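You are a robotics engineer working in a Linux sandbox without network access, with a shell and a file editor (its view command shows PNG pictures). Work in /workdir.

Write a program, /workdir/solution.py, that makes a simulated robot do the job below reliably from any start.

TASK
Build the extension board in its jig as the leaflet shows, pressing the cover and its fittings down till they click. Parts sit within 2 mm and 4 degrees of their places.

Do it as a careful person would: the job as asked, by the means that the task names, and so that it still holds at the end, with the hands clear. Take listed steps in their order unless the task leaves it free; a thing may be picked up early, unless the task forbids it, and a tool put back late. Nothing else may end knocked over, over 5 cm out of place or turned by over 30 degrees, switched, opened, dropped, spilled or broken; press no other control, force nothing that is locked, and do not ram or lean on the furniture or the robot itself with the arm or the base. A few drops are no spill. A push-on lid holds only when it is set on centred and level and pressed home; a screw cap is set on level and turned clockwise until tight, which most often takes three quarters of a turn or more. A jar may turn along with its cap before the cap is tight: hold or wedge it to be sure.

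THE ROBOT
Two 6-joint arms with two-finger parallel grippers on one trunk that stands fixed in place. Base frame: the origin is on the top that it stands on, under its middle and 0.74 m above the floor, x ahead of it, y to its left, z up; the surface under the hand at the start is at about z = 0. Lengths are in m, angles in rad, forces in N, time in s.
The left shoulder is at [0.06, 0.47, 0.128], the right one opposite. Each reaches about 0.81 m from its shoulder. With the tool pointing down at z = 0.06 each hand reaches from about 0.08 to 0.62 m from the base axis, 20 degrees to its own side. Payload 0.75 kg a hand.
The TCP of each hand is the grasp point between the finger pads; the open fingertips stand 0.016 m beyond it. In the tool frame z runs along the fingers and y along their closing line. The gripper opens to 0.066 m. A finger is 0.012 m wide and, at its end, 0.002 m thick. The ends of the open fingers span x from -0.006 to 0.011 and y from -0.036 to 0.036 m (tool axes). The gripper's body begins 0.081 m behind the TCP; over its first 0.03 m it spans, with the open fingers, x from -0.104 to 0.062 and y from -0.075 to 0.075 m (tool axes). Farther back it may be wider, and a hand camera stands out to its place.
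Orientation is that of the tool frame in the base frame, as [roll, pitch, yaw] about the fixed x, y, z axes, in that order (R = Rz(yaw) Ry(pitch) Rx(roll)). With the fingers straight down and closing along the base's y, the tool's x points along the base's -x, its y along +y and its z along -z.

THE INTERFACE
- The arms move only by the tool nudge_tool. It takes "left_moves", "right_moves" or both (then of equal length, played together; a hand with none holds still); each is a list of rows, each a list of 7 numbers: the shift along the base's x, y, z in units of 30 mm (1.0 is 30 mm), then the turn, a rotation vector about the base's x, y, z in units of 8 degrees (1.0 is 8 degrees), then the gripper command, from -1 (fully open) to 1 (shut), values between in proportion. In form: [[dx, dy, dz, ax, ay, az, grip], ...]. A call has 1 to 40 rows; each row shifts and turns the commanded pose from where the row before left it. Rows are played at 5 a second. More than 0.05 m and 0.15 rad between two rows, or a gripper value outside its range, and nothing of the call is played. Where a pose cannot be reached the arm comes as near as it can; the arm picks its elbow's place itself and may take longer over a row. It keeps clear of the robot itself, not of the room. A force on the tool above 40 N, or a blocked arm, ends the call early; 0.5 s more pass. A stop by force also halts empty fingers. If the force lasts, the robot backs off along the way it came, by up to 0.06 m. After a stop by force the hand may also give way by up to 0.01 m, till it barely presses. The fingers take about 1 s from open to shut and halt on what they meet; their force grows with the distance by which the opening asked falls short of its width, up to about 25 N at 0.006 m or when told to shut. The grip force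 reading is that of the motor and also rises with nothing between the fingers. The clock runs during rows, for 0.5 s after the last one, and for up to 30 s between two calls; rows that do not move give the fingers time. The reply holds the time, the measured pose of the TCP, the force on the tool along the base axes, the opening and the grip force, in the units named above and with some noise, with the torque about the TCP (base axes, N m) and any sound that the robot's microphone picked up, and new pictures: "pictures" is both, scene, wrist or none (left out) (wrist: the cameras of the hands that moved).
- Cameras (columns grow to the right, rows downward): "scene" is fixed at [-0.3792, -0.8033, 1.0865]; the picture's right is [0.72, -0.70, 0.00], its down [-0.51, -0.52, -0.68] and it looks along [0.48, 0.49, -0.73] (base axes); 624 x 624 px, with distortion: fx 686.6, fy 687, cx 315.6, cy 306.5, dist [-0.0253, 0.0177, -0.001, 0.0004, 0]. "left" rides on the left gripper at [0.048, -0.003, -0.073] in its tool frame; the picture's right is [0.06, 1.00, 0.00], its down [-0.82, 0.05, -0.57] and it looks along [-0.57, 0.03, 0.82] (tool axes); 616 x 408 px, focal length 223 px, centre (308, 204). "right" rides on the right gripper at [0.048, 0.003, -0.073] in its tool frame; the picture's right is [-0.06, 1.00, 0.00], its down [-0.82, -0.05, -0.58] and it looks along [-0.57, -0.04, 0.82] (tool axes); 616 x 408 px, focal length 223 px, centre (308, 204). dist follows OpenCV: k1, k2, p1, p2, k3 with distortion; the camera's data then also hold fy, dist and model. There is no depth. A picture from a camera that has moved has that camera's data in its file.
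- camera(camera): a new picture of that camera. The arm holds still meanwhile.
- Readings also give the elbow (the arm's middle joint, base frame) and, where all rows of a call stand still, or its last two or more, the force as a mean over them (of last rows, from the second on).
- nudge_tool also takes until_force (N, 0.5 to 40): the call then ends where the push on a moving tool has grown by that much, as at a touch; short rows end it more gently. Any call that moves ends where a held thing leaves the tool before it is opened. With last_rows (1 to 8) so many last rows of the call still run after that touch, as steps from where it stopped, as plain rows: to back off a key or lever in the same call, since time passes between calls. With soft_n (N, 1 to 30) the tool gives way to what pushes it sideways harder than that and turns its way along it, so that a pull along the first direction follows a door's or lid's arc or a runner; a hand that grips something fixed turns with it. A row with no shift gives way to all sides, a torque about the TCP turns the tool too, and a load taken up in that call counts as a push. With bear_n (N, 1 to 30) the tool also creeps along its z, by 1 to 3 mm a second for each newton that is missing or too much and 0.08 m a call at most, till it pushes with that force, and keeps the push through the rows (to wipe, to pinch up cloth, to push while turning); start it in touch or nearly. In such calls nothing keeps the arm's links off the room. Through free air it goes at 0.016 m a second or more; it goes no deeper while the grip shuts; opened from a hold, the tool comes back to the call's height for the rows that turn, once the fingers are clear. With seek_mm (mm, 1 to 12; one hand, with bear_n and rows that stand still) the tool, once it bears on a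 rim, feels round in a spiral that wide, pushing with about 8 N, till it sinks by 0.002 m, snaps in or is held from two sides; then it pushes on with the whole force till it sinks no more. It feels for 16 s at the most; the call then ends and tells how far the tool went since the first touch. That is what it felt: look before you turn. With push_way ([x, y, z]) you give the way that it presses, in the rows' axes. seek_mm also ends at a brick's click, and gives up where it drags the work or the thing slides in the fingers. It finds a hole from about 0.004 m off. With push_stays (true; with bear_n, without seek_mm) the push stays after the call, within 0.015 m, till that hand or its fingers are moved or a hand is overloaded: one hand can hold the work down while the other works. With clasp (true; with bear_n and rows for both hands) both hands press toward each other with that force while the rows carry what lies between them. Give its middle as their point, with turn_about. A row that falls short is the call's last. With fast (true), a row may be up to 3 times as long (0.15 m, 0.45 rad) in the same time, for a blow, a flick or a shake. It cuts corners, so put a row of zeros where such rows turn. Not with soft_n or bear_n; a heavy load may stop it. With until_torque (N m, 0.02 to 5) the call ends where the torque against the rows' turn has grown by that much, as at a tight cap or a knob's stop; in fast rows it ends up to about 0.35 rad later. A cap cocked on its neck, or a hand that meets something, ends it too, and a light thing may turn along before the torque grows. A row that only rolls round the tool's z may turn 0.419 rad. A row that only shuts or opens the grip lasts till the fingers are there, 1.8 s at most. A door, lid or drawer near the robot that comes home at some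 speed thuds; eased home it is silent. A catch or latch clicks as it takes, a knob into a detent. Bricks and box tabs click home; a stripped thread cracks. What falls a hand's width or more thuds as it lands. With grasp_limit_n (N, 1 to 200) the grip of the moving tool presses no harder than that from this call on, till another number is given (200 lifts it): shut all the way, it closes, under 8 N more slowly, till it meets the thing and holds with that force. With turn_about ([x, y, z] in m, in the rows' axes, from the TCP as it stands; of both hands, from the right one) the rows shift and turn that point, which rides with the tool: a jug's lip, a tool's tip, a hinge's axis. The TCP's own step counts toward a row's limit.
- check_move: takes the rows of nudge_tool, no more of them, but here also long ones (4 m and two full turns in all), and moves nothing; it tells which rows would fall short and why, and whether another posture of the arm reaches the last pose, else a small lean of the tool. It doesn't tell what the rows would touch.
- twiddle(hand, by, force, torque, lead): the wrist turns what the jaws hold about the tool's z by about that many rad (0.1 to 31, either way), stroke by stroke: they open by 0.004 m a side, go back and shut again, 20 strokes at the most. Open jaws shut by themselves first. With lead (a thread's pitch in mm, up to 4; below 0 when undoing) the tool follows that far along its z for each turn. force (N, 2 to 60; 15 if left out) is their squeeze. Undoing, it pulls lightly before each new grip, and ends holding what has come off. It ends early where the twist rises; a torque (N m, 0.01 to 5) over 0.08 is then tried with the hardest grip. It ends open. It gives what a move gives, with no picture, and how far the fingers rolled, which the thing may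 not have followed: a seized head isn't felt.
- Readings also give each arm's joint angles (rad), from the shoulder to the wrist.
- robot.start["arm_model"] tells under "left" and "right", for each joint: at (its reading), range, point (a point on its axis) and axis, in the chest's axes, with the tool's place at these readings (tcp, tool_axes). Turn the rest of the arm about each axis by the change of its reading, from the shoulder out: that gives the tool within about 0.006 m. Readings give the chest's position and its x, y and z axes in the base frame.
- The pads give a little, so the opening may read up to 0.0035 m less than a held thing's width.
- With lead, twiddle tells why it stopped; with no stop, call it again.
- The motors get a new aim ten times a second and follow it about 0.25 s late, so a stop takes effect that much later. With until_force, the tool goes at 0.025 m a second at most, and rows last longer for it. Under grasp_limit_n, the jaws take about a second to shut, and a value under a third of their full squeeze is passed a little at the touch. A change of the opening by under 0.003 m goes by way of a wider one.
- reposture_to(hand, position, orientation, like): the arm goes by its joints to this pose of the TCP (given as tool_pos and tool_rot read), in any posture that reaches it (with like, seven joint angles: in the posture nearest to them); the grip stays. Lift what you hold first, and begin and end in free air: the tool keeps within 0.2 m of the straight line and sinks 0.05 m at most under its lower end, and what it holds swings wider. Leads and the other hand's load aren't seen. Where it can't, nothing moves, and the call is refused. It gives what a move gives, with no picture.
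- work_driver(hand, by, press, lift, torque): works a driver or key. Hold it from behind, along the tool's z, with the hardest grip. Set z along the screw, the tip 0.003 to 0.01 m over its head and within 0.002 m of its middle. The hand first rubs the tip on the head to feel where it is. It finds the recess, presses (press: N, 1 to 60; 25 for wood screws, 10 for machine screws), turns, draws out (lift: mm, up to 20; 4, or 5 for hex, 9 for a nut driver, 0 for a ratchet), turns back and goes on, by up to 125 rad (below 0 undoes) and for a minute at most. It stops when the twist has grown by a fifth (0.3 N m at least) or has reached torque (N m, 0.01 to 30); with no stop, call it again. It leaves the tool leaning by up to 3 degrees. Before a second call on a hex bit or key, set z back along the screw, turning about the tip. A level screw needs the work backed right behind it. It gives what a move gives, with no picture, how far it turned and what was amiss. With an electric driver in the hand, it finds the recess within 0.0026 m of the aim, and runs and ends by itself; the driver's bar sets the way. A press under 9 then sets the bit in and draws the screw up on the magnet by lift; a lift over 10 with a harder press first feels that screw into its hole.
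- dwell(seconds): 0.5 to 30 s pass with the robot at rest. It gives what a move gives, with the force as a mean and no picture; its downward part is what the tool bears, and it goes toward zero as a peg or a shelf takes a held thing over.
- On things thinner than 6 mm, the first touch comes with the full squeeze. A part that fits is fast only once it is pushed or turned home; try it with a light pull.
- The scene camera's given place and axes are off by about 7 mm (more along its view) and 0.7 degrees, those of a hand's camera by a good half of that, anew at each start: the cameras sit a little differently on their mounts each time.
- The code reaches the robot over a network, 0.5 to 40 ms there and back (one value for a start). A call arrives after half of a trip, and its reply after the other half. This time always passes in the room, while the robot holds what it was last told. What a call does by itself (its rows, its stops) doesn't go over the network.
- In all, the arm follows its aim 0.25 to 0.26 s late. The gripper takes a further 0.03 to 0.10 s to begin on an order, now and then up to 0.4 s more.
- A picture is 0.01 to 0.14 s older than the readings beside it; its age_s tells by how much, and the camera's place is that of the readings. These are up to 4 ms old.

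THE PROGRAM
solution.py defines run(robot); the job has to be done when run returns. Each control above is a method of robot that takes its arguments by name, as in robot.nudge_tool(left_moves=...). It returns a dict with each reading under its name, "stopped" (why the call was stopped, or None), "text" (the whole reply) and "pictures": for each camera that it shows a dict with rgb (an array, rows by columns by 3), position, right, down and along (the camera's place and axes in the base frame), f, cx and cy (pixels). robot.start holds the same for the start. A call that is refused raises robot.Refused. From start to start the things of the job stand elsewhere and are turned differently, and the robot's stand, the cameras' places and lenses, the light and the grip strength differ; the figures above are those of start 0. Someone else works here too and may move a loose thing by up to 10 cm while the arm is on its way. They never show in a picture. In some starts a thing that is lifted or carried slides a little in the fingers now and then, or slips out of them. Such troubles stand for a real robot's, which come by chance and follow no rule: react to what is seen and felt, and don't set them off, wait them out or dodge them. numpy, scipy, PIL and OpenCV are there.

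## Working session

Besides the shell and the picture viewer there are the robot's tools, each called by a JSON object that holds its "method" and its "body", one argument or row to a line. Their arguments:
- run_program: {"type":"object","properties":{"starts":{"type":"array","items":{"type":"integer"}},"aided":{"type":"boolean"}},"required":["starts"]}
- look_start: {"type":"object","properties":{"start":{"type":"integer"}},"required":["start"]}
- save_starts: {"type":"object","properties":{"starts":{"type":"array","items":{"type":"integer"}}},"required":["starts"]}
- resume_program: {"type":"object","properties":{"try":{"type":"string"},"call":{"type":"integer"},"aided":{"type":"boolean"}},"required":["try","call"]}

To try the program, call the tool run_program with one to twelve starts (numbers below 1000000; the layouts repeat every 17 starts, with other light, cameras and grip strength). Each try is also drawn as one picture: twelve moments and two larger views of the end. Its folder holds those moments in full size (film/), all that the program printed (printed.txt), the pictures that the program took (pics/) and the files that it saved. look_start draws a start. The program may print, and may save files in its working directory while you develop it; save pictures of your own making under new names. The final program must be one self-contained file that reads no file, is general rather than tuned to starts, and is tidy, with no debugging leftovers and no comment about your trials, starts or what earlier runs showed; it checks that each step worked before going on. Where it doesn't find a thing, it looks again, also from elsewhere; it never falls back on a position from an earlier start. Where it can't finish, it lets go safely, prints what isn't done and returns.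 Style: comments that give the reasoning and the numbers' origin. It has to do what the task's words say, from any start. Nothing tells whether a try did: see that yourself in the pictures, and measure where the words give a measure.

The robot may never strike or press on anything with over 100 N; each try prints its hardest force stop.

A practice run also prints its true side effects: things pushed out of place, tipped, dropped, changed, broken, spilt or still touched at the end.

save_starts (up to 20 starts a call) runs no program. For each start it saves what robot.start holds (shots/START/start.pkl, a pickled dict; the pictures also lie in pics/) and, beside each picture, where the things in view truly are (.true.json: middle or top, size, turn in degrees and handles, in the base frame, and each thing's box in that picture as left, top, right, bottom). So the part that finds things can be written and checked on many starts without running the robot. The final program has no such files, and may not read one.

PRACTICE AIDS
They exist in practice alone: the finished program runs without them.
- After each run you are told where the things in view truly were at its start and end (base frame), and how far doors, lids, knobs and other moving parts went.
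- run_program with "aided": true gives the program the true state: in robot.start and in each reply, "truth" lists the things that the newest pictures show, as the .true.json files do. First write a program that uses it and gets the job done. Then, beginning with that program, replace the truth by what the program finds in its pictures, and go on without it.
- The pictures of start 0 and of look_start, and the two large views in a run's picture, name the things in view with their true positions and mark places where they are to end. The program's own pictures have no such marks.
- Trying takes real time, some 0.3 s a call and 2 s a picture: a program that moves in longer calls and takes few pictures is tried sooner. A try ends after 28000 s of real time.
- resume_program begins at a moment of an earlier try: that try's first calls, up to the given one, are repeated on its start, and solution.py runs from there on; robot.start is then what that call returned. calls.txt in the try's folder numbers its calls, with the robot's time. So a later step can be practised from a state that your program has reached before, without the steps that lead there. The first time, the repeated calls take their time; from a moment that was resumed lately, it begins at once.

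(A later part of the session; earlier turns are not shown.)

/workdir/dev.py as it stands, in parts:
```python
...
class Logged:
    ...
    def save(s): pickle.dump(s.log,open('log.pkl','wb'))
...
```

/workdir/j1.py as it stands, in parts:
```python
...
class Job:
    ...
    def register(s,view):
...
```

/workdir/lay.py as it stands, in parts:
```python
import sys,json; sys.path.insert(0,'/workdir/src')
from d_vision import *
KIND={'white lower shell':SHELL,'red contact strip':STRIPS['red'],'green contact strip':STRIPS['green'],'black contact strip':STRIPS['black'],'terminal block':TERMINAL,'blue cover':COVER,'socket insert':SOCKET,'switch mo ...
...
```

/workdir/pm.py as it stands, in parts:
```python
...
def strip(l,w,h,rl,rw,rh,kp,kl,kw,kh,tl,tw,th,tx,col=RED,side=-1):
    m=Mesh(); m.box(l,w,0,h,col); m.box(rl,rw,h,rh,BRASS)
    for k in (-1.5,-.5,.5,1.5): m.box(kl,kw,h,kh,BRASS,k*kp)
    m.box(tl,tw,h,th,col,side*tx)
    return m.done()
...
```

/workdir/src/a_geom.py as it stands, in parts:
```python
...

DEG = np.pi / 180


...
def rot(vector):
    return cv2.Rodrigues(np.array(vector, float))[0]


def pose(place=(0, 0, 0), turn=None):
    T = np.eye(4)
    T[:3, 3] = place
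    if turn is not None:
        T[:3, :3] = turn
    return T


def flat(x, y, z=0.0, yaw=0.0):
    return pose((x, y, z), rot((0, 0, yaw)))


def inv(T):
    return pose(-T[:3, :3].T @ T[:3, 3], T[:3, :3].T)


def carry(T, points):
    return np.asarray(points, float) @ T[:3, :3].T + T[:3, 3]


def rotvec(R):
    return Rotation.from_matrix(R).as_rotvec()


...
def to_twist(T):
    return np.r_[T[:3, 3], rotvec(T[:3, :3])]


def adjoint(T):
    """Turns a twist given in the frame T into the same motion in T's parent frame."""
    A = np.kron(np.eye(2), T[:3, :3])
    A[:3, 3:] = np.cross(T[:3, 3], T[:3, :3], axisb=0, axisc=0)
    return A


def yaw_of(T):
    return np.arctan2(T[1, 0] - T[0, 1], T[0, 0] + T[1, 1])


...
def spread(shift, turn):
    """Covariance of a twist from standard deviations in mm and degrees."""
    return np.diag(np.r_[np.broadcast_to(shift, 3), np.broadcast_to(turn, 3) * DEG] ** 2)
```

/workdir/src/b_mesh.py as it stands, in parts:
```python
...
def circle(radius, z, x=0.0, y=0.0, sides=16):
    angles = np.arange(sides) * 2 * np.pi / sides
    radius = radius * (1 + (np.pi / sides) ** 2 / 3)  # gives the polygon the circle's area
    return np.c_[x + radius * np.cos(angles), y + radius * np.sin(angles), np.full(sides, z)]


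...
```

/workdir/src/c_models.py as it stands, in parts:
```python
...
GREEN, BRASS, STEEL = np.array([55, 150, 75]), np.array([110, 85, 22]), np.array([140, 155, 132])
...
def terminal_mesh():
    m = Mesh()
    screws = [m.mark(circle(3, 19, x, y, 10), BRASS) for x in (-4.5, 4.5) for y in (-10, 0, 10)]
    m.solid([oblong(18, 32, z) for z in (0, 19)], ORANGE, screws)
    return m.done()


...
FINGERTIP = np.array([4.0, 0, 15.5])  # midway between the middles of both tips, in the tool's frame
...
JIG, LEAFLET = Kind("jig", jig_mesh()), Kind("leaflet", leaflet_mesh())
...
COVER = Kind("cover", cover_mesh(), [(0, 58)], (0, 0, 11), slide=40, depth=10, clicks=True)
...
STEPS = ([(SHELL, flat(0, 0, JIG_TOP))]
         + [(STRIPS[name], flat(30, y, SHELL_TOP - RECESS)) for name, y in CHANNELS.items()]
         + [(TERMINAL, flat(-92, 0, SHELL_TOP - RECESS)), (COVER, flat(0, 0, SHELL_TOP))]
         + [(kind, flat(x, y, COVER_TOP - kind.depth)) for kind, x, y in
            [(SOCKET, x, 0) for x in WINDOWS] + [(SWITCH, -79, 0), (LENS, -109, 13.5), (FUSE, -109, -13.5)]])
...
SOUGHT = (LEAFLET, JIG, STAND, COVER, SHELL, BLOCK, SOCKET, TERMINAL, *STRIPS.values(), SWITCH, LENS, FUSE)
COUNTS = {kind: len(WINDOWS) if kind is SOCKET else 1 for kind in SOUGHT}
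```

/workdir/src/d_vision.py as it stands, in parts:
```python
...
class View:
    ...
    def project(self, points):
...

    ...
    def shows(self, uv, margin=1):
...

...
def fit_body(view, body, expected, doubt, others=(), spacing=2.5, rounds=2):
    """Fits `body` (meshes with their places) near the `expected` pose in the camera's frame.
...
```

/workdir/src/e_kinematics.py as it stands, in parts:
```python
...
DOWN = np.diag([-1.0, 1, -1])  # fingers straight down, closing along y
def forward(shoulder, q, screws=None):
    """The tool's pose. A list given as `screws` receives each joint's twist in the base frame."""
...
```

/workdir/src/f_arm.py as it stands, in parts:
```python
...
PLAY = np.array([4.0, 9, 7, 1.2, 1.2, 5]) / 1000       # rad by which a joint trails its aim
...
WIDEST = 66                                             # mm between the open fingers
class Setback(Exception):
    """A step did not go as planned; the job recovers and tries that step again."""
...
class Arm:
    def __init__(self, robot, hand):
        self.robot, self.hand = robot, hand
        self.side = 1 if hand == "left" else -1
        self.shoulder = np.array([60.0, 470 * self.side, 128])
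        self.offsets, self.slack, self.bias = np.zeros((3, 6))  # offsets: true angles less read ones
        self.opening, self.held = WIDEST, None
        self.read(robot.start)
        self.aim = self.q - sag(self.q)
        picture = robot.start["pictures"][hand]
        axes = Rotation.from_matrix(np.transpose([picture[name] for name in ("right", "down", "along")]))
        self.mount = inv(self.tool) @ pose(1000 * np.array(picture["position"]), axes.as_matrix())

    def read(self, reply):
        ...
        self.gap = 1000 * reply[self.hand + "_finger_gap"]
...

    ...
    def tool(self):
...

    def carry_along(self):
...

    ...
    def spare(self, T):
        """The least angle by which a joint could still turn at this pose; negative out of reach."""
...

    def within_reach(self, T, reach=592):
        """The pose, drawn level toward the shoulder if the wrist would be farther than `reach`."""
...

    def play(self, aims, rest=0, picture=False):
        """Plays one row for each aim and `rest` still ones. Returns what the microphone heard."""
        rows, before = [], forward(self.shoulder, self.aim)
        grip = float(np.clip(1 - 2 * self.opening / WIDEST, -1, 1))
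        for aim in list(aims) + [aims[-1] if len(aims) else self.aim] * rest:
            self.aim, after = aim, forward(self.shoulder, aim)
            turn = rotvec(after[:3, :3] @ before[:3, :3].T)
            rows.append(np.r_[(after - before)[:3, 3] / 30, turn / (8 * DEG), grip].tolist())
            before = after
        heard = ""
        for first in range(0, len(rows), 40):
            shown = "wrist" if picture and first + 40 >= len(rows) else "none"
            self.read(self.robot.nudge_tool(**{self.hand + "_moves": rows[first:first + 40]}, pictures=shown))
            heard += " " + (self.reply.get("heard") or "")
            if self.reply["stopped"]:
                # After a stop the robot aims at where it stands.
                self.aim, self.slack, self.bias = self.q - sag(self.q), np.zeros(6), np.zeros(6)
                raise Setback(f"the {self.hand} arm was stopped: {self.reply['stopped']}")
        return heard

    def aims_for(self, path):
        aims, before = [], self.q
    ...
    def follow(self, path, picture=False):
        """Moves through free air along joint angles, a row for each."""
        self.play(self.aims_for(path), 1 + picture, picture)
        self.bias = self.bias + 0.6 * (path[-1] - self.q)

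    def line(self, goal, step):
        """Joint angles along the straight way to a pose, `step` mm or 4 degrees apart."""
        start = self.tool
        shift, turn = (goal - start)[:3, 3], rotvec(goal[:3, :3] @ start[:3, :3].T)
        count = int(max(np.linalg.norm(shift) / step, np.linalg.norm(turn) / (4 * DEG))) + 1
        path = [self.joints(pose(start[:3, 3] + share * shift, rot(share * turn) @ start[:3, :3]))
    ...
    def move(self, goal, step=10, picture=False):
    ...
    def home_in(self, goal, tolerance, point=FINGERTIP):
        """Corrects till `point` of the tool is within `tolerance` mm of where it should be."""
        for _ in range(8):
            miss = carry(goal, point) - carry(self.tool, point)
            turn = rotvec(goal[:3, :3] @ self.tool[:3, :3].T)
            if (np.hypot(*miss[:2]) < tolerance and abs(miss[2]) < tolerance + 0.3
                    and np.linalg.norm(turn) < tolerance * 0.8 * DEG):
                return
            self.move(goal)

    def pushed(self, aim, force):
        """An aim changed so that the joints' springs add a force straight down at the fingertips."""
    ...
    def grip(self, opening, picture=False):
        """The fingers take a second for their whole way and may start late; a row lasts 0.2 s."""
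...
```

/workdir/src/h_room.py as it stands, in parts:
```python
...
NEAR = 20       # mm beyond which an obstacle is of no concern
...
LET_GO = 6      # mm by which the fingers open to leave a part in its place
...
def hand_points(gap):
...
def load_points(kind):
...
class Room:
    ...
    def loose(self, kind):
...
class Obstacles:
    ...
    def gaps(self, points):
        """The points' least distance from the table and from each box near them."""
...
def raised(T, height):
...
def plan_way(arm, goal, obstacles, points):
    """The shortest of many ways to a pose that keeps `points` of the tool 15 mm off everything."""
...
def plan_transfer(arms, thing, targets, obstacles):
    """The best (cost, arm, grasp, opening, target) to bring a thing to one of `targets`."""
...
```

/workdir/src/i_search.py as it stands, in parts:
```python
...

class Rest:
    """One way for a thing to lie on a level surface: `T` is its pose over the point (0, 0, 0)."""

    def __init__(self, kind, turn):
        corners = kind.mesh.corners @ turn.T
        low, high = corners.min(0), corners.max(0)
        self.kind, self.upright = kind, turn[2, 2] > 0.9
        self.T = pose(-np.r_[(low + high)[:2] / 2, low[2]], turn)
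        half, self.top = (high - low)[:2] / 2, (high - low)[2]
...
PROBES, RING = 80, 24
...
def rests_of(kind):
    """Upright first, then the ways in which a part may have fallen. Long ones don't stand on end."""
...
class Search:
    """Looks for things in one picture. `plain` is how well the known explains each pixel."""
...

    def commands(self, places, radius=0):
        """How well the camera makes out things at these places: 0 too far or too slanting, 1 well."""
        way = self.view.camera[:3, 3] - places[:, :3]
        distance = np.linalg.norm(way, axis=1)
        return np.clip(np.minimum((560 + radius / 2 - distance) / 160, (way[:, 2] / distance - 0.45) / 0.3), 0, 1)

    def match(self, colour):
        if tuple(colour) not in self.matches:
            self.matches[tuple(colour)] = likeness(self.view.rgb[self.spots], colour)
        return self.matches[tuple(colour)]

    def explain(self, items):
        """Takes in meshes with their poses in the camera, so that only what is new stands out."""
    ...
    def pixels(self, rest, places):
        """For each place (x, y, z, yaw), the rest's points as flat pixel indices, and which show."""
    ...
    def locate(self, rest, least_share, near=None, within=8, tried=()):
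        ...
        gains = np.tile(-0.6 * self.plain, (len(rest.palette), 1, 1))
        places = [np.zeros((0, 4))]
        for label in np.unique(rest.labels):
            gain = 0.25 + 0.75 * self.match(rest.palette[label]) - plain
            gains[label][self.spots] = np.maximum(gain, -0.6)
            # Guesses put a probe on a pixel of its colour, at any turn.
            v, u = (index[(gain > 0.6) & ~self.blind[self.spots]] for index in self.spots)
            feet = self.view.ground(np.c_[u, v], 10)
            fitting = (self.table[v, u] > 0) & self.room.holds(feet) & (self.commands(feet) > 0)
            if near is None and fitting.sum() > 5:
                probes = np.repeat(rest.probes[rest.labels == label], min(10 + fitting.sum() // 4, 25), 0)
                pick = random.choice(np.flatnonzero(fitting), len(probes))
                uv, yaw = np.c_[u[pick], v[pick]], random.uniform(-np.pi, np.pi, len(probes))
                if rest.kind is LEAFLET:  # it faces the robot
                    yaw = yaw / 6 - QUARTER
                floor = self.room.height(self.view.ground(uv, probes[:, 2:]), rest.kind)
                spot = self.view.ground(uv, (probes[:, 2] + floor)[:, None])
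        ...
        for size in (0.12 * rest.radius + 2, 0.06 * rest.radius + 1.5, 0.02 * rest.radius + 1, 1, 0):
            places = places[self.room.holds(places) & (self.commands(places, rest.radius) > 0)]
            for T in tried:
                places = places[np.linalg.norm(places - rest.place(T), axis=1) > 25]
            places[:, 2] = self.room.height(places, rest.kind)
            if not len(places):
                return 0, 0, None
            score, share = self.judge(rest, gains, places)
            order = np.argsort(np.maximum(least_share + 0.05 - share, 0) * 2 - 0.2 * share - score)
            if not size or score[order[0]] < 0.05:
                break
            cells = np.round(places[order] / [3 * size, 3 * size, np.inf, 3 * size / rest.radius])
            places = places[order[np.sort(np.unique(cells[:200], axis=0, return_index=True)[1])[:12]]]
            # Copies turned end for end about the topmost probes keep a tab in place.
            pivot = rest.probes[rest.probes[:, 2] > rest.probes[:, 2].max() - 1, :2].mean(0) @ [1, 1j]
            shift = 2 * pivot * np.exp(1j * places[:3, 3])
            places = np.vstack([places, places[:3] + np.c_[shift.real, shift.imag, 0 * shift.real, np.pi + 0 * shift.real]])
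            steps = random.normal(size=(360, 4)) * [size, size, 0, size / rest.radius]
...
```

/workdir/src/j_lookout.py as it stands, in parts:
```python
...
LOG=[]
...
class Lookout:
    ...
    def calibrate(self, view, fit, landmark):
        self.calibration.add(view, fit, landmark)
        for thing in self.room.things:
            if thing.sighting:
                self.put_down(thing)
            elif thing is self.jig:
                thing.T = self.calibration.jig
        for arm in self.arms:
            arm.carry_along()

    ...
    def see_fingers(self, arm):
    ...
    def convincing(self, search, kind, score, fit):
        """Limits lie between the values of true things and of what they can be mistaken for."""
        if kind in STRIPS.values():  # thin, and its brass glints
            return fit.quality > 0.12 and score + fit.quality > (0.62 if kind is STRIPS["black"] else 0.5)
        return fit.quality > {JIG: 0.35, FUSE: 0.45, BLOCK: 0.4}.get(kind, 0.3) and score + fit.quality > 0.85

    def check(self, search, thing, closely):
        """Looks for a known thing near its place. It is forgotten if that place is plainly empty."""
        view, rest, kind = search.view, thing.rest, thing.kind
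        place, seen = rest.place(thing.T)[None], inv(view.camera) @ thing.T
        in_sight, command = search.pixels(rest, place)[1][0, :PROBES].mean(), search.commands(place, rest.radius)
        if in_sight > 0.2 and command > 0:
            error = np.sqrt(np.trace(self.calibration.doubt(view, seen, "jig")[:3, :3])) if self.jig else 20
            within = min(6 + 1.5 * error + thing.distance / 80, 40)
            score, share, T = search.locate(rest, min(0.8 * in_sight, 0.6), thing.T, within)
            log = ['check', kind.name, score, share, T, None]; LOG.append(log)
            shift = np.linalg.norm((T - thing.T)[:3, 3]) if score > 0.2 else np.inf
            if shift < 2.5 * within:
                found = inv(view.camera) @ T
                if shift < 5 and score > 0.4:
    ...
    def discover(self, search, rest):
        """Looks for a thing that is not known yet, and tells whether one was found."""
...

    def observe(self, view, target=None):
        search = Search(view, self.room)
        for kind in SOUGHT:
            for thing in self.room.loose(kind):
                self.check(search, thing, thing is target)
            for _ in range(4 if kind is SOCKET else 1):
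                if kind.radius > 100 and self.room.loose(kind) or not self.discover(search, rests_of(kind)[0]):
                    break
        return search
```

```bash
cd /workdir; python - <<'E'
def sub(p,a,b,n=1):
    s=open(p).read(); assert a in s,(p,a); open(p,'w').write(s.replace(a,b,n))
sub('src/c_models.py',"circle(3, 19, x, y, 10), BRASS)","circle(3, 19, x, y, 10), 1.45 * BRASS)")
p='src/i_search.py'
s=open(p).read(); i=s.index('    def commands'); j=s.index('    def match'); s=s[:i]+s[j:]
s=s.replace('''class Rest:''','''def command(camera, places, radius=0):
    """How well a camera makes out things at these places: 0 too far or too slanting, 1 well."""
    way = camera[:3, 3] - places[:, :3]
    distance = np.linalg.norm(way, axis=1)
    return np.clip(np.minimum((560 + radius / 2 - distance) / 160, (way[:, 2] / distance - 0.45) / 0.3), 0, 1)


class Rest:''').replace("self.commands(","command(self.view.camera, ")
s=s.replace('''            order = np.argsort(np.maximum(least_share + 0.05 - share, 0) * 2 - 0.2 * share - score)
''','''            # Where a picture leaves the place open, as along a half-seen part, the expected one wins.
            astray = 0 if near is None else np.linalg.norm(places - rest.place(near), axis=1) / within
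            order = np.argsort(2 * np.maximum(least_share + 0.05 - share, 0) + 0.04 * astray - 0.2 * share - score)
''')
open(p,'w').write(s)

p='src/f_arm.py'
sub(p,'''        for aim in list(aims) + [aims[-1] if len(aims) else self.aim] * rest:
            self.aim, after = aim, forward(self.shoulder, aim)
            turn = rotvec(after[:3, :3] @ before[:3, :3].T)
            rows.append(np.r_[(after - before)[:3, 3] / 30, turn / (8 * DEG), grip].tolist())
            before = after
''','''        for aim in list(aims) + [aims[-1] if len(aims) else self.aim] * rest:
            self.aim, after = aim, forward(self.shoulder, aim)
            shift, turn = (after - before)[:3, 3], rotvec(after[:3, :3] @ before[:3, :3].T)
            count = 1 + int(max(np.linalg.norm(shift) / 48, np.linalg.norm(turn) / 0.145))  # a row's limits
            rows += [np.r_[shift / 30 / count, turn / (8 * DEG) / count, grip].tolist()] * count
            before = after
''')
sub(p,'''        heard = ""
''','')
sub(p,'''            heard += " " + (self.reply.get("heard") or "")
''','''            self.carry_along()
            self.heard += " " + (self.reply.get("heard") or "")
''')
sub(p,'''        return heard

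''','''
''')
sub(p,"Returns what the microphone heard.","Sounds are added to `heard`.")
sub(p,"self.opening, self.held = WIDEST, None",'self.opening, self.held, self.heard = WIDEST, None, ""')
sub(p,'''        self.bias = self.bias + 0.6 * (path[-1] - self.q)
''','''        # Friction explains an error of twice the play at most; more is a touch, and is not learnt.
        self.bias = self.bias + 0.6 * np.clip(path[-1] - self.q, -2 * PLAY - 0.003, 2 * PLAY + 0.003)
''')
sub(p,'''        for _ in range(8):
            miss = carry(goal, point) - carry(self.tool, point)
''','''        bias = self.bias
        for tries in range(8):
            miss = carry(goal, point) - carry(self.tool, point)
            if tries >= 3 and np.linalg.norm(miss) > 3:
                self.bias = bias
                raise Setback(f"something is in the {self.hand} hand's way")
''')

p='src/j_lookout.py'
s=open(p).read()
s=s.replace("in_sight, command = search.pixels(rest, place)[1][0, :PROBES].mean(), search.commands(place, rest.radius)","in_sight, clear = search.pixels(rest, place)[1][0, :PROBES].mean(), command(view.camera, place, rest.radius)[0]").replace("command > 0","clear > 0")
s=s.replace("score + fit.quality > 0.85","score + fit.quality > 0.8")
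i=s.index('    def observe(')
s=s[:i]+'''    def register(self, view):
        """Fits the jig with all that is built into it. Their poses then hold for this part of the room."""
        built, seen = self.room.built(), inv(view.camera) @ self.calibration.jig
        fit = fit_body(view, [(thing.kind.mesh, thing.seat) for thing in built], seen,
                       2 * self.calibration.doubt(view, seen, "jig"), self.scene(view, built))
        trace('reg', fit.quality, fit.count, tw(inv(seen) @ fit.T))  #dev
        if fit.quality < 0.3 or fit.count < 40:
            return False
        self.calibrate(view, fit, "jig")
        for thing in built:
            thing.T = view.camera @ fit.T @ thing.seat
        return True

    def scene(self, view, without):
        return [(thing.kind.mesh, inv(view.camera) @ thing.T) for thing in self.room.things if thing not in without]

    def see_in_hand(self, view):
        """Corrects the held part's pose in the tool. Only a much better match counts as a slide."""
        arm = view.arm
        thing, in_tool = arm.held
        seen, A = inv(arm.mount) @ in_tool, adjoint(inv(in_tool) @ pose(FINGERTIP))
        held, slid = (fit_body(view, thing.kind.body, seen, A @ doubt @ A.T, self.scene(view, [thing]))
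                      for doubt in (spread((0.5, 0.3, 0.2), (0.2, 0.3, 0.6)), spread((3, 0.4, 3), (0.5, 5, 0.8))))
        trace('hand', held.quality, slid.quality, held.count, tw(inv(seen) @ held.T), tw(inv(seen) @ slid.T), arm.gap)  #dev
        if slid.quality > max(held.quality + 0.1, 0.3):
            trace('EV slid')  #dev
            arm.held = thing, arm.mount @ slid.T
        elif held.quality > 0.25:
            arm.held = thing, arm.mount @ held.T
        arm.carry_along()

    def observe(self, view, target=None):
        search = Search(view, self.room)
        if self.room.built():
            if command(view.camera, self.jig.T[None, :3, 3], JIG.radius) > 0:
                self.register(view)
            search.explain([(thing.kind.mesh, inv(view.camera) @ thing.T) for thing in self.room.built()])
        for kind in SOUGHT:
            for thing in self.room.loose(kind):
                self.check(search, thing, thing is target)
            for _ in range(COUNTS[kind] - sum(thing.kind is kind for thing in self.room.built())):
                if kind is JIG and self.jig or not self.discover(search, rests_of(kind)[0]):
                    break
        for entry in LOG: trace(*entry[:4], entry[4] is not None and entry[4][:3, 3], entry[5])  #dev
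        LOG.clear()  #dev
        return search
'''
s=s.replace("LOG=[]\n#<","#<\nLOG = []  #dev")
s=s.replace('''            elif thing is self.jig:
                thing.T = self.calibration.jig
''','''            elif thing.seat is not None:
                thing.T = self.calibration.jig @ thing.seat
            elif thing is self.jig:
                thing.T = self.calibration.jig
''')
import re
s='\n'.join(l+'  #dev' if re.match(r'\s*log(\[\d\])? =',l) else l for l in s.split('\n'))
open(p,'w').write(s)
sub('src/a_geom.py',"DEG = np.pi / 180\n","from dev import trace, tw, Logged  #dev\nDEG = np.pi / 180\n")
E
cat >> dev.py <<'E'
TRACE=[None,None]
def fmt(a):
    if isinstance(a,(float,np.floating)): return '%.2f'%a
    if isinstance(a,np.ndarray): return '['+' '.join('%.1f'%x for x in a.ravel())+']'
    if isinstance(a,(tuple,list)): return '('+' '.join(fmt(x) for x in a)+')'
    return str(a)
def trace(*a):
    if TRACE[0]: print(len(TRACE[1].log)-1,*[fmt(x) for x in a],file=TRACE[0],flush=True)
def tw(T):
    from scipy.spatial.transform import Rotation
    return np.r_[T[:3,3],Rotation.from_matrix(T[:3,:3]).as_rotvec(degrees=True)]
E
cat > src/k_job.py <<'E'
from j_lookout import *
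#<
# ---------------------------------------------------------------------------------------------
# The job
# ---------------------------------------------------------------------------------------------

CELLS = np.stack(np.meshgrid(np.arange(-10, 670, 25), np.arange(-725, 740, 25), [10.0]), -1).reshape(-1, 3)
WORKABLE = 40  # a transfer that costs more would come within a millimetre or so of something


class Job:
    def __init__(self, robot):
        self.arms, self.room = [Arm(robot, hand) for hand in ("left", "right")], Room()
        self.lookout, self.active = Lookout(self.arms, self.room), None
        self.unseen = np.ones(len(CELLS))  # how much each cell of the table is worth another look
        self.latest = {}                   # each arm's last picture with nothing in its hand
        self.phase = 'start'  #dev

    # Getting about ---------------------------------------------------------------------------

    def travel(self, arm, goal, picture=False):
        if self.active not in (None, arm):
            self.park(self.active)
        self.active = arm
        points, skip = hand_points(arm.gap if arm.held else max(arm.gap, arm.opening)), []
        if arm.held:
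            thing, in_tool = arm.held
            points, skip = np.vstack([points, carry(in_tool, load_points(thing.kind))]), [thing]
        arm.follow(plan_way(arm, arm.within_reach(goal), self.room.obstacles(skip), points), picture)

    def park(self, arm):
        """Straight ahead of its own base, an arm is clear of the other one and of the leaflet."""
        self.travel(arm, pose((290, 480 * arm.side, 200), DOWN))
        self.active = None

    def rise(self, arm, height, picture=False):
        arm.move(arm.within_reach(raised(arm.tool, height)), picture=picture)

    # Looking ---------------------------------------------------------------------------------

    def coverage(self, camera, view):
        """How well each cell shows from there, with the gripper in the picture as in `view`."""
        uv = view.project(carry(inv(camera), CELLS))
        shown = np.mean([view.shows(uv + step) for step in ((0, 25), (0, -25), (25, 0), (-25, 0))], 0)
        return shown ** 2 * command(camera, CELLS) ** 2

    def look(self, arm, target=None):
        view = self.latest[arm] = arm.view()
        self.lookout.observe(view, target)
        self.unseen *= 1 - 0.8 * self.coverage(view.camera, view)
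        return view

    def explore(self):
        """Takes the picture that shows most of what has been seen least."""
        self.phase = 'explore'  #dev
        obstacles, options = self.room.obstacles(), []
        # Till the leaflet is found, the hands stay farther back than they started.
        front = 600 if self.room.loose(LEAFLET) else 280
        for arm, waist, radius, yaw in itertools.product(
                self.arms, range(-90, 31, 15), (230, 330, 430), range(0, 360, 45)):
            place = arm.shoulder * [1, 1, 0] + rot(Z * waist * DEG * arm.side) @ [radius, 0, 230]
            T = pose(place, rot(Z * yaw * DEG) @ DOWN)
            if place[0] < front and place[1] * arm.side > 60 and arm.spare(T) > 0.1:
                worth = self.unseen @ self.coverage(T @ arm.mount, self.latest[arm])
                options.append((worth * (1 if arm is self.active else 0.6), arm, T))
        for _, arm, T in sorted(options, key=lambda option: -option[0]):
            if obstacles.gaps(carry(T, hand_points(WIDEST))).min() > NEAR - 1:
                self.travel(arm, T, picture=True)
                self.look(arm)
                return

    def miss(self, place):
        """A thing has gone from this place: it was moved by up to 100 mm, or has fallen and bounced."""
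        distance = np.linalg.norm((CELLS - place)[:, :2], axis=1)
        self.unseen = np.maximum(self.unseen, 0.02 + 5 * np.exp(-0.5 * (distance / 80) ** 2))

    def lacking(self, kinds):
        return [kind for kind in kinds if sum(thing.kind is kind for thing in self.room.things) < COUNTS[kind]]

    def survey(self):
        for arm in self.arms:
            self.lookout.see_fingers(arm)
            self.look(arm)
            for opening in (40, 14):
                arm.grip(opening, picture=True)
                self.lookout.see_fingers(arm)
            self.latest[arm] = arm.view()
        for arm in self.arms:
            self.park(arm)
        for _ in range(20):
            if not self.lacking([JIG, LEAFLET]):
                break
            self.explore()
        else:
            raise Setback("the jig or the leaflet cannot be found")
        jig = self.lookout.jig
        for arm in self.arms:
            # Close views of the jig from two sides tie both arms to it.
            self.phase = 'jig'  #dev
            for aside, height, yaw in ((150, 190, 20), (130, 140, 70)):
                T = pose(jig.T[:3, 3] + [-20, aside * arm.side, height], rot(-Z * yaw * DEG * arm.side) @ DOWN)
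                self.travel(arm, T, picture=True)
                self.look(arm)
        jig.seat = np.eye(4)
        for _ in range(16):
            if not self.lacking([kind for kind, _ in STEPS]):
                break
            self.explore()

    # Picking up ------------------------------------------------------------------------------

    def plan(self, thing, place):
        turns = [flat(0, 0, 0, 2 * np.pi * k / thing.kind.turns) for k in range(thing.kind.turns)]
        jig = self.lookout.jig.T
        return plan_transfer(self.arms, thing, [jig @ place @ turn for turn in turns], self.room.obstacles([thing]))

    def choose(self, kind, place):
        for _ in range(25):
            things = sorted(self.room.loose(kind), key=lambda thing: -thing.merit)[:COUNTS[kind]]
            if things:
                # Of several, the most awkward goes first, while there is most room round its place.
                costs = [self.plan(thing, place)[0] for thing in things]
                return things[np.argmax([cost if cost < WORKABLE else -min(cost, 1e9) for cost in costs])]
            self.explore()
        raise Setback(f"the {kind.name} cannot be found")

    def sight(self, arm, thing):
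        """Looks at a thing that is about to be taken; returns its pose as measured from here."""
        place = thing.T[:3, 3]
        view = self.look(arm, thing)
        if thing not in self.room.things or thing.sighting[1] is not view.q:
            self.room.things = [other for other in self.room.things if other is not thing]
            self.miss(place)
            raise Setback(f"the {thing.kind.name} is not where it was")
        T = view.camera @ thing.sighting[2]
        return flat(*T[:3, 3], yaw_of(T)) if thing.rest.upright else T

    def pick(self, thing, place):
        kind, hovering = thing.kind, None
        above = kind.top - kind.grip_at[2]
        self.phase = 'hover'  #dev
        for _ in range(4):
            cost, *plan = self.plan(thing, place)
            if cost == np.inf:
                raise Setback(f"the {kind.name} is out of reach")
            arm, grasp, opening, target = plan
            trace('plan', kind.name, arm.hand, cost, opening, thing.T[:3, 3], tw(inv(pose(turn=DOWN)) @ grasp.tool))  #dev
            goal = arm.within_reach(raised(thing.T @ grasp.tool, above + 50))
            off = to_twist(inv(goal) @ arm.tool)
            if hovering is arm and np.linalg.norm(off[:3]) < 25 and np.linalg.norm(off[3:]) < 15 * DEG:
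                break
            arm.opening, hovering = opening, arm
            self.travel(arm, goal, picture=True)
            self.sight(arm, thing)
        if cost > WORKABLE:
            raise Setback(f"there is no room to take the {kind.name}")
        self.phase = 'close'  #dev
        arm.opening = opening
        arm.move(arm.within_reach(raised(thing.T @ grasp.tool, above + 8)), picture=True)
        T = self.sight(arm, thing)
        self.phase = 'descend'  #dev
        arm.home_in(raised(T @ grasp.tool, above + 3), 1)
        arm.move(raised(T @ grasp.tool, 2), 5)
        arm.home_in(T @ grasp.tool, 0.7)
        arm.grip(0, picture=True)
        trace('grasp', arm.gap, tw(inv(T @ grasp.tool) @ arm.tool), T[2, 3] - thing.T[2, 3])  #dev
        if abs(arm.gap + 1 - grasp.width) > 2.5:  # the pads give by about 1 mm
            raise Setback(f"the {kind.name} is not between the fingers")
        in_tool = inv(arm.tool) @ T
        arm.held = thing, pose(-Y * carry(in_tool, kind.grip_at)[1]) @ in_tool  # the fingers centre it
        thing.sighting, thing.distance = None, np.inf
        self.lookout.see_in_hand(arm.view())  #dev
        self.phase = 'lift'  #dev
        self.rise(arm, 35, picture=True)
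        self.lookout.see_in_hand(arm.view())
        return arm, inv(self.lookout.jig.T) @ target

    # Building in -----------------------------------------------------------------------------

    def insert(self, arm, place):
        thing, jig = arm.held[0], self.lookout.jig
        kind, stop = thing.kind, 2.5 * thing.kind.clicks

        def over(height):
            return raised(jig.T @ place, height) @ inv(arm.held[1])

        def error():
            return to_twist(inv(jig.T @ place) @ thing.T)

        def take_aim():
            view = arm.view()
            self.lookout.see_in_hand(view)
            return self.lookout.register(view)

        self.phase = 'carry'  #dev
        self.travel(arm, over(kind.depth + 25), picture=True)
        take_aim()
        for shift in ((0, 0), (0, 0), (0, 0.8), (0, -0.8), (0.8, 0), (-0.8, 0)):
            self.phase = 'near'  #dev
            arm.move(over(kind.depth + 4), picture=True)
            take_aim()
            self.phase = 'insert'  #dev
            nudge = pose(jig.T[:3, :3] @ np.r_[shift, 0])
            arm.home_in(nudge @ over(kind.depth + 2), 0.5, arm.held[1][:3, 3])
            trace('over', tw(inv(jig.T @ place) @ thing.T))  #dev
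            for height in (kind.depth - 3, stop):
                arm.play(arm.aims_for(arm.line(nudge @ over(height), 2)), 1)
                trace('in', tw(inv(jig.T @ place) @ thing.T), arm.heard.split())  #dev
            if error()[2] > stop + 1.5 or not kind.clicks:
                aim = arm.aim
                arm.play([arm.pushed(aim, 3)], 2)
                trace('pushed', tw(inv(jig.T @ place) @ thing.T), arm.heard.split())  #dev
                arm.play([aim], 1)
            if error()[2] < kind.depth - 3:
                return
            trace('EV blocked', kind.name)  #dev
        raise Setback(f"the {kind.name} does not go in")

    def let_go(self, arm):
        self.phase = 'open'  #dev
        arm.opening, arm.held = arm.gap, None
        arm.grip(min(arm.gap + 1 + LET_GO, WIDEST))

    def press(self, arm, thing):
        """Presses on a part with the shut fingers, ever harder, till it is heard to snap in."""
        self.phase = 'press'  #dev
        top = carry(thing.T, [-16 * (thing.kind is COVER), 0, thing.kind.top])  # a bar between two windows
        touch = pose(top, arm.tool[:3, :3]) @ pose(-FINGERTIP)
        arm.grip(0)
        arm.home_in(raised(touch, 8), 1)
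        arm.play(arm.aims_for(arm.line(raised(touch, 2), 2)), 1)
        aim = arm.aim
        for force in (3, 7, 11, 16, 0, 7, 16, 22):
            arm.play([arm.pushed(aim, force)], 2)
            trace('press', force, carry(inv(thing.T) @ arm.tool, FINGERTIP) - [0, 0, thing.kind.top], arm.heard.split())  #dev
            if latched(arm.heard):
                break
        arm.play([aim], 1)
        arm.move(arm.within_reach(raised(touch, 35)), picture=True)

    def build_in(self, kind, place):
        thing = self.choose(kind, place)
        arm, place = self.pick(thing, place)
        arm.heard = ""
        self.insert(arm, place)
        self.let_go(arm)
        thing.seat, thing.T = place, self.lookout.jig.T @ place
        self.phase = 'leave'  #dev
        self.rise(arm, kind.top - kind.grip_at[2] + 15, picture=True)
        if kind.clicks and not latched(arm.heard):
            self.press(arm, thing)
        self.phase = 'verify'  #dev
        view = arm.view()
        self.lookout.register(view)
        seen = inv(view.camera) @ thing.T  #dev
        fit = fit_body(view, kind.body, seen, spread(1.5, 1.5), self.lookout.scene(view, [thing]))  #dev
        trace('seat', kind.name, fit.quality, tw(inv(seen) @ fit.T), kind.clicks and not latched(arm.heard) and 'EV nosnap')  #dev

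    def recover(self):
        self.phase = 'recover'  #dev
        arm = self.active
        if arm is None:
            return
        if arm.held:
            thing = arm.held[0]
            self.room.things.remove(thing)
            self.miss(thing.T[:3, 3])
        if arm.opening == 0:
            self.let_go(arm)
        self.rise(arm, max(110 - arm.tool[2, 3], 5), picture=True)
        self.look(arm)

    def run(self):
        self.survey()
        for kind, place in STEPS:
            for _ in range(6):
                trace('==', kind.name, self.arms[0].reply['time'])  #dev
                self.kind = kind.name  #dev
                try:
                    self.build_in(kind, place)
                    break
                except Setback as setback:
                    trace('EV setback', kind.name, self.phase, setback, self.active and self.active.heard)  #dev
                    self.recover()
            else:
                print(f"Not done: the {kind.name} and the steps after it.")
                break
        if self.active:
            self.park(self.active)


def latched(heard):
    """A catch snaps as it takes, and pops if it lets go again."""
    return heard.rfind("snap") > heard.rfind("pop")


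def run(robot):
    return devrun(robot, Job)  #dev
    Job(robot).run()
from dev import devrun  #dev
E
cat >> dev.py <<'E'
def devrun(robot,Job):
    import traceback
    robot=Logged(robot); TRACE[:]=open('trace.txt','w'),robot; t0=time.process_time()
    try:
        s=Job(robot); s.kind='survey'
        robot.note=lambda:(s.kind,s.phase,[(x.kind.name,x.T.copy(),x.seat) for x in s.room.things],[(a.offsets,a.mount,a.held and a.held[1]) for a in s.arms])
        s.run()
    except BaseException: trace('EV crash',traceback.format_exc()); print('crash')
    finally: trace('end',time.process_time()-t0); robot.save()
E
cat > build.py <<'E'
import glob,sys
out=[]
for i,f in enumerate(sorted(glob.glob('/workdir/src/[a-z]_*.py'))):
    s=open(f).read(); out.append((s.split('#<\n',1)[1] if i else s).strip('\n'))
s='\n\n\n'.join(out)+'\n'
if len(sys.argv)>1 and sys.argv[1]=='dev': s="import sys; sys.path.insert(0,'/workdir')\n"+s
else: s=''.join(l for l in s.splitlines(True) if not l.rstrip().endswith('#dev'))
compile(s,'solution.py','exec'); open('/workdir/solution.py','w').write(s); print(len(s.splitlines()),'lines')
E
sed -i 's#^from d_vision import \*#sys.path.insert(0,"/workdir"); from d_vision import *#' vis.py lay.py; python build.py dev && python -c "import solution"
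```

```text
1777 lines
```

{"method": "run_program", "body": {
  "starts": [17,18],
  "aided": true
}}

```text
start 17: the program ran to its end; ended at 234 s after 56 calls; force stops 0; side effects: none; picture: runs/012_start17/film.png
truly, at the start (base frame, m): white lower shell middle [0.281, 0.282, 0.011], turned -90.0 degrees; red contact strip middle [0.29, -0.361, 0.017], turned -87.0 degrees; green contact strip middle [0.322, -0.359, 0.017], turned -87.0 degrees; black contact strip middle [0.214, -0.405, 0.012], turned -87.0 degrees; terminal block middle [0.113, 0.043, 0.01], turned 57.0 degrees; blue cover middle [0.371, -0.031, 0.014], turned 99.0 degrees; socket insert middle [0.413, -0.527, 0.01], turned 1.0 degrees; socket insert middle [0.033, -0.188, 0.01], turned 9.0 degrees; socket insert middle [0.436, -0.344, 0.01], turned -104.0 degrees; socket insert middle [0.568, -0.358, 0.01], turned -127.0 degrees; switch module middle [0.214, 0.3, 0.011], turned -31.0 degrees; fuse holder middle [0.408, 0.237, 0.011], turned 43.0 degrees; pilot lens middle [0.401, 0.491, 0.01], turned -99.0 degrees; strip stand middle [0.29, -0.361, 0.006], turned -87.0 degrees; leaflet middle [0.565, -0.043, 0.133], turned -90.0 degrees; small parts stand middle [0.355, 0.345, 0.007], turned -90.0 degrees
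truly, at the end (base frame, m): white lower shell middle [0.249, -0.024, 0.021], turned -90.0 degrees; red contact strip middle [0.29, -0.361, 0.017], turned -87.0 degrees; green contact strip middle [0.322, -0.359, 0.017], turned -87.0 degrees; black contact strip middle [0.214, -0.405, 0.012], turned -87.0 degrees; terminal block middle [0.113, 0.043, 0.01], turned 57.0 degrees; blue cover middle [0.371, -0.031, 0.014], turned 99.0 degrees; socket insert middle [0.413, -0.527, 0.01], turned 1.0 degrees; socket insert middle [0.033, -0.188, 0.01], turned 9.0 degrees; socket insert middle [0.436, -0.344, 0.01], turned -104.0 degrees; socket insert middle [0.568, -0.358, 0.01], turned -127.0 degrees; switch module middle [0.214, 0.3, 0.011], turned -31.0 degrees; fuse holder middle [0.408, 0.237, 0.011], turned 43.0 degrees; strip stand middle [0.29, -0.361, 0.006], turned -87.0 degrees; small parts stand middle [0.355, 0.345, 0.007], turned -90.0 degrees
Not done: the shell and the steps after it.

start 18: the program ran to its end; ended at 565 s after 306 calls; force stops 0; side effects: none; picture: runs/012_start18/film.png
truly, at the start (base frame, m): white lower shell middle [0.228, 0.229, 0.011], turned -116.0 degrees; red contact strip middle [0.316, -0.316, 0.017], turned -89.0 degrees; green contact strip middle [0.393, -0.354, 0.012], turned 93.0 degrees; black contact strip middle [0.497, -0.498, 0.012], turned 150.0 degrees; terminal block middle [0.292, 0.477, 0.01], turned 24.0 degrees; blue cover middle [0.392, -0.065, 0.014], turned -92.0 degrees; socket insert middle [0.131, -0.222, 0.01], turned -117.0 degrees; socket insert middle [0.451, -0.305, 0.01], turned -19.0 degrees; socket insert middle [0.565, -0.265, 0.01], turned 15.0 degrees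; socket insert middle [0.517, -0.398, 0.01], turned -16.0 degrees; switch module middle [0.484, 0.473, 0.011], turned -37.0 degrees; fuse holder middle [0.361, 0.17, 0.011], turned 16.0 degrees; pilot lens middle [0.484, 0.428, 0.01], turned -2.0 degrees; leaflet middle [0.569, 0.009, 0.133], turned -92.0 degrees; strip stand middle [0.316, -0.316, 0.006], turned -89.0 degrees; small parts stand middle [0.405, 0.345, 0.007], turned -90.0 degrees
truly, at the end (base frame, m): white lower shell middle [0.299, -0.024, 0.021], turned -90.0 degrees; red contact strip middle [0.283, -0.056, 0.026], turned -90.0 degrees; green contact strip middle [0.299, -0.056, 0.026], turned 90.0 degrees; black contact strip middle [0.315, -0.056, 0.026], turned -90.0 degrees; terminal block middle [0.299, 0.067, 0.024], turned -90.0 degrees; blue cover middle [0.299, -0.026, 0.036], turned -90.0 degrees; socket insert middle [0.304, -0.03, 0.068], turned -92.0 degrees; socket insert middle [0.441, 0.101, 0.01], turned -44.0 degrees; socket insert middle [0.299, 0.013, 0.049], turned -90.0 degrees; socket insert middle [0.299, -0.033, 0.049], turned -90.0 degrees; switch module middle [0.484, 0.473, 0.011], turned -37.0 degrees; fuse holder middle [0.361, 0.17, 0.011], turned 16.0 degrees; pilot lens middle [0.484, 0.428, 0.01], turned -2.0 degrees; strip stand middle [0.314, -0.316, 0.006], turned -89.0 degrees; small parts stand middle [0.405, 0.345, 0.007], turned -90.0 degrees; white tray middle [0.235, 0.87, 0.013], turned -90.0 degrees
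Not done: the socket and the steps after it.
```

```bash
cd /workdir; grep -E "EV|==|plan|seat|end" runs/012_start17/trace.txt | cut -c1-170 | head -30; sed -n '/== shell/,$p' runs/012_start17/trace.txt | grep -v check | head -32 | cut -c1-150; echo;  grep -E "EV|==|seat|end" runs/012_start18/trace.txt | cut -c1-170
```

```text
30 == shell 158.70
30 plan shell left 0.81 66 [284.1 280.4 0.0] [-4.0 0.0 -18.5 0.0 0.0 0.0]
31 plan shell left 0.81 66 [282.9 280.8 0.0] [-4.0 0.0 -18.5 0.0 0.0 0.0]
42 EV setback shell insert something is in the left hand's way      
44 == shell 186.60
44 plan shell right 98.62 66 [250.8 -27.4 0.0] [4.0 0.0 -18.5 -0.0 -0.0 -180.0]
46 plan shell right 98.62 66 [251.0 -23.0 0.0] [4.0 0.0 -18.5 -0.0 -0.0 -180.0]
46 EV setback shell hover there is no room to take the shell                
47 == shell 194.90
47 plan shell right 98.63 66 [249.7 -22.8 0.0] [4.0 0.0 -18.5 -0.0 -0.0 -180.0]
48 plan shell right 98.63 66 [249.7 -22.6 0.0] [4.0 0.0 -18.5 -0.0 -0.0 -180.0]
48 EV setback shell hover there is no room to take the shell                  
49 == shell 194.90
49 plan shell right 98.63 66 [249.5 -23.0 0.0] [4.0 0.0 -18.5 -0.0 -0.0 -180.0]
50 plan shell right 98.63 66 [249.2 -22.6 0.0] [4.0 0.0 -18.5 -0.0 -0.0 -180.0]
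50 EV setback shell hover there is no room to take the shell                    
51 == shell 194.90
51 plan shell right 98.63 66 [248.9 -23.0 0.0] [4.0 0.0 -18.5 -0.0 -0.0 -180.0]
52 plan shell right 98.63 66 [248.9 -22.5 0.0] [4.0 0.0 -18.5 -0.0 -0.0 -180.0]
52 EV setback shell hover there is no room to take the shell                      
53 == shell 194.90
53 plan shell right 98.63 66 [249.0 -22.9 0.0] [4.0 0.0 -18.5 -0.0 -0.0 -180.0]
54 plan shell right 98.63 66 [248.8 -22.4 0.0] [4.0 0.0 -18.5 -0.0 -0.0 -180.0]
54 EV setback shell hover there is no room to take the shell                        
56 end 49.48
30 == shell 158.70
30 plan shell left 0.81 66 [284.1 280.4 0.0] [-4.0 0.0 -18.5 0.0 0.0 0.0]
31 reject leaflet 0.35 0.97 [302.4 76.6 0.0] (0.08 450 1.75)
31 reject leaflet 0.33 0.94 [322.0 44.8 0.0] (0.07 422 1.37)
31 reject leaflet 0.69 0.33 [320.4 438.1 0.0] (0.09 445 1.96)
31 plan shell left 0.81 66 [282.9 280.8 0.0] [-4.0 0.0 -18.5 0.0 0.0 0.0]
32 reject leaflet 0.38 0.80 [297.0 117.0 0.0] (0.05 450 1.12)
32 reject leaflet 0.34 0.71 [298.3 159.2 0.0] (0.05 450 1.07)
32 reject leaflet 0.36 0.65 [265.1 232.5 0.0] (0.05 450 0.96)
36 grasp 57.30 [0.4 -0.2 0.7 -0.1 0.0 -0.3] -0.39
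36 hand 0.46 0.46 450 [1.0 0.3 0.2 -0.1 -0.1 0.1] [2.7 0.3 0.3 -0.4 0.2 0.2] 57.30
37 hand 0.44 0.44 450 [0.5 0.0 -0.0 0.0 -0.1 -0.0] [2.6 -0.0 -0.1 -0.2 0.3 0.0] 57.30
38 hand 0.46 0.46 450 [0.3 0.0 0.0 -0.0 0.1 0.0] [1.5 -0.0 0.1 -0.3 0.3 0.1] 57.30
38 reg 0.80 222 [-1.0 1.8 -1.0 0.2 0.1 -0.0]
39 hand 0.46 0.46 450 [-0.2 -0.2 0.2 -0.2 0.1 0.0] [-0.1 -0.2 0.2 -0.3 0.1 0.0] 57.30
39 reg 0.75 299 [-0.5 0.4 -0.6 0.4 0.1 -0.1]
42 EV setback shell insert something is in the left hand's way      
44 reg 0.65 401 [-0.1 0.8 -0.3 0.2 0.0 -0.0]
44 reject leaflet 0.37 1.00 [223.6 -198.7 0.0] (0.06 450 1.28)
44 reject leaflet 0.38 0.89 [226.2 -134.2 0.0] (0.09 450 1.81)
44 reject leaflet 0.32 1.00 [236.8 -174.7 0.0] (0.13 450 2.72)
44 new shell 0.84 0.71 [251.0 -24.5 0.0] (0.64 450 4.21)
44 == shell 186.60
44 plan shell right 98.62 66 [250.8 -27.4 0.0] [4.0 0.0 -18.5 -0.0 -0.0 -180.0]
46 reg 0.68 400 [0.2 1.9 -2.1 0.1 -0.3 0.1]
46 reject leaflet 0.64 0.35 [209.8 -172.7 0.0] (0.05 399 0.96)
46 reject leaflet 0.60 0.39 [190.7 -134.5 0.0] (0.06 450 1.25)
46 reject leaflet 0.59 0.39 [215.0 -143.5 0.0] (0.04 450 0.94)
46 plan shell right 98.62 66 [251.0 -23.0 0.0] [4.0 0.0 -18.5 -0.0 -0.0 -180.0]
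46 EV setback shell hover there is no room to take the shell                
47 reg 0.67 401 [-0.1 0.9 -1.7 0.0 -0.3 0.1]
47 reject leaflet 0.66 0.35 [215.1 -175.7 0.0] (0.06 363 1.21)

16 == shell 70.50
39 seat shell 0.61 [1.2 -0.2 0.2 -0.6 0.3 0.1] False
39 == red strip 106.80
62 seat red strip 0.37 [-0.2 -0.1 -0.9 -0.1 -0.3 0.1] False
62 == green strip 113.70
79 seat green strip 0.37 [-0.4 -0.5 -0.7 -0.6 1.2 0.4] False
79 == black strip 113.70
104 seat black strip 0.36 [0.2 -0.3 0.8 0.5 -0.2 0.2] False
104 == terminal block 113.70
127 EV blocked terminal block
134 EV blocked terminal block
144 EV blocked terminal block
159 seat terminal block 0.44 [-0.3 1.8 3.6 3.9 -0.2 -0.3] False
159 == cover 295.30
188 seat cover 0.37 [-0.0 -0.6 0.6 -1.7 0.2 -0.0] False
188 == socket 302.30
202 EV setback socket carry the right arm was stopped: stopped in row 12 (right hand): the held thing left the tool; the commanded pose is now the measured one   
204 == socket 302.30
237 seat socket 0.65 [-0.8 -0.5 1.4 -0.8 3.0 0.2] False
237 == socket 302.30
250 EV setback socket insert something is in the right hand's way      
252 == socket 302.30
270 EV setback socket insert something is in the right hand's way   snap   
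272 == socket 302.30
277 EV setback socket descend something is in the right hand's way   snap          
278 == socket 302.30
291 EV slid
295 EV setback socket insert something is in the right hand's way      
297 == socket 302.30
298 EV setback socket hover the socket is not where it was         
299 == socket 302.30
304 EV setback socket descend something is in the right hand's way               
306 end 54.61
```

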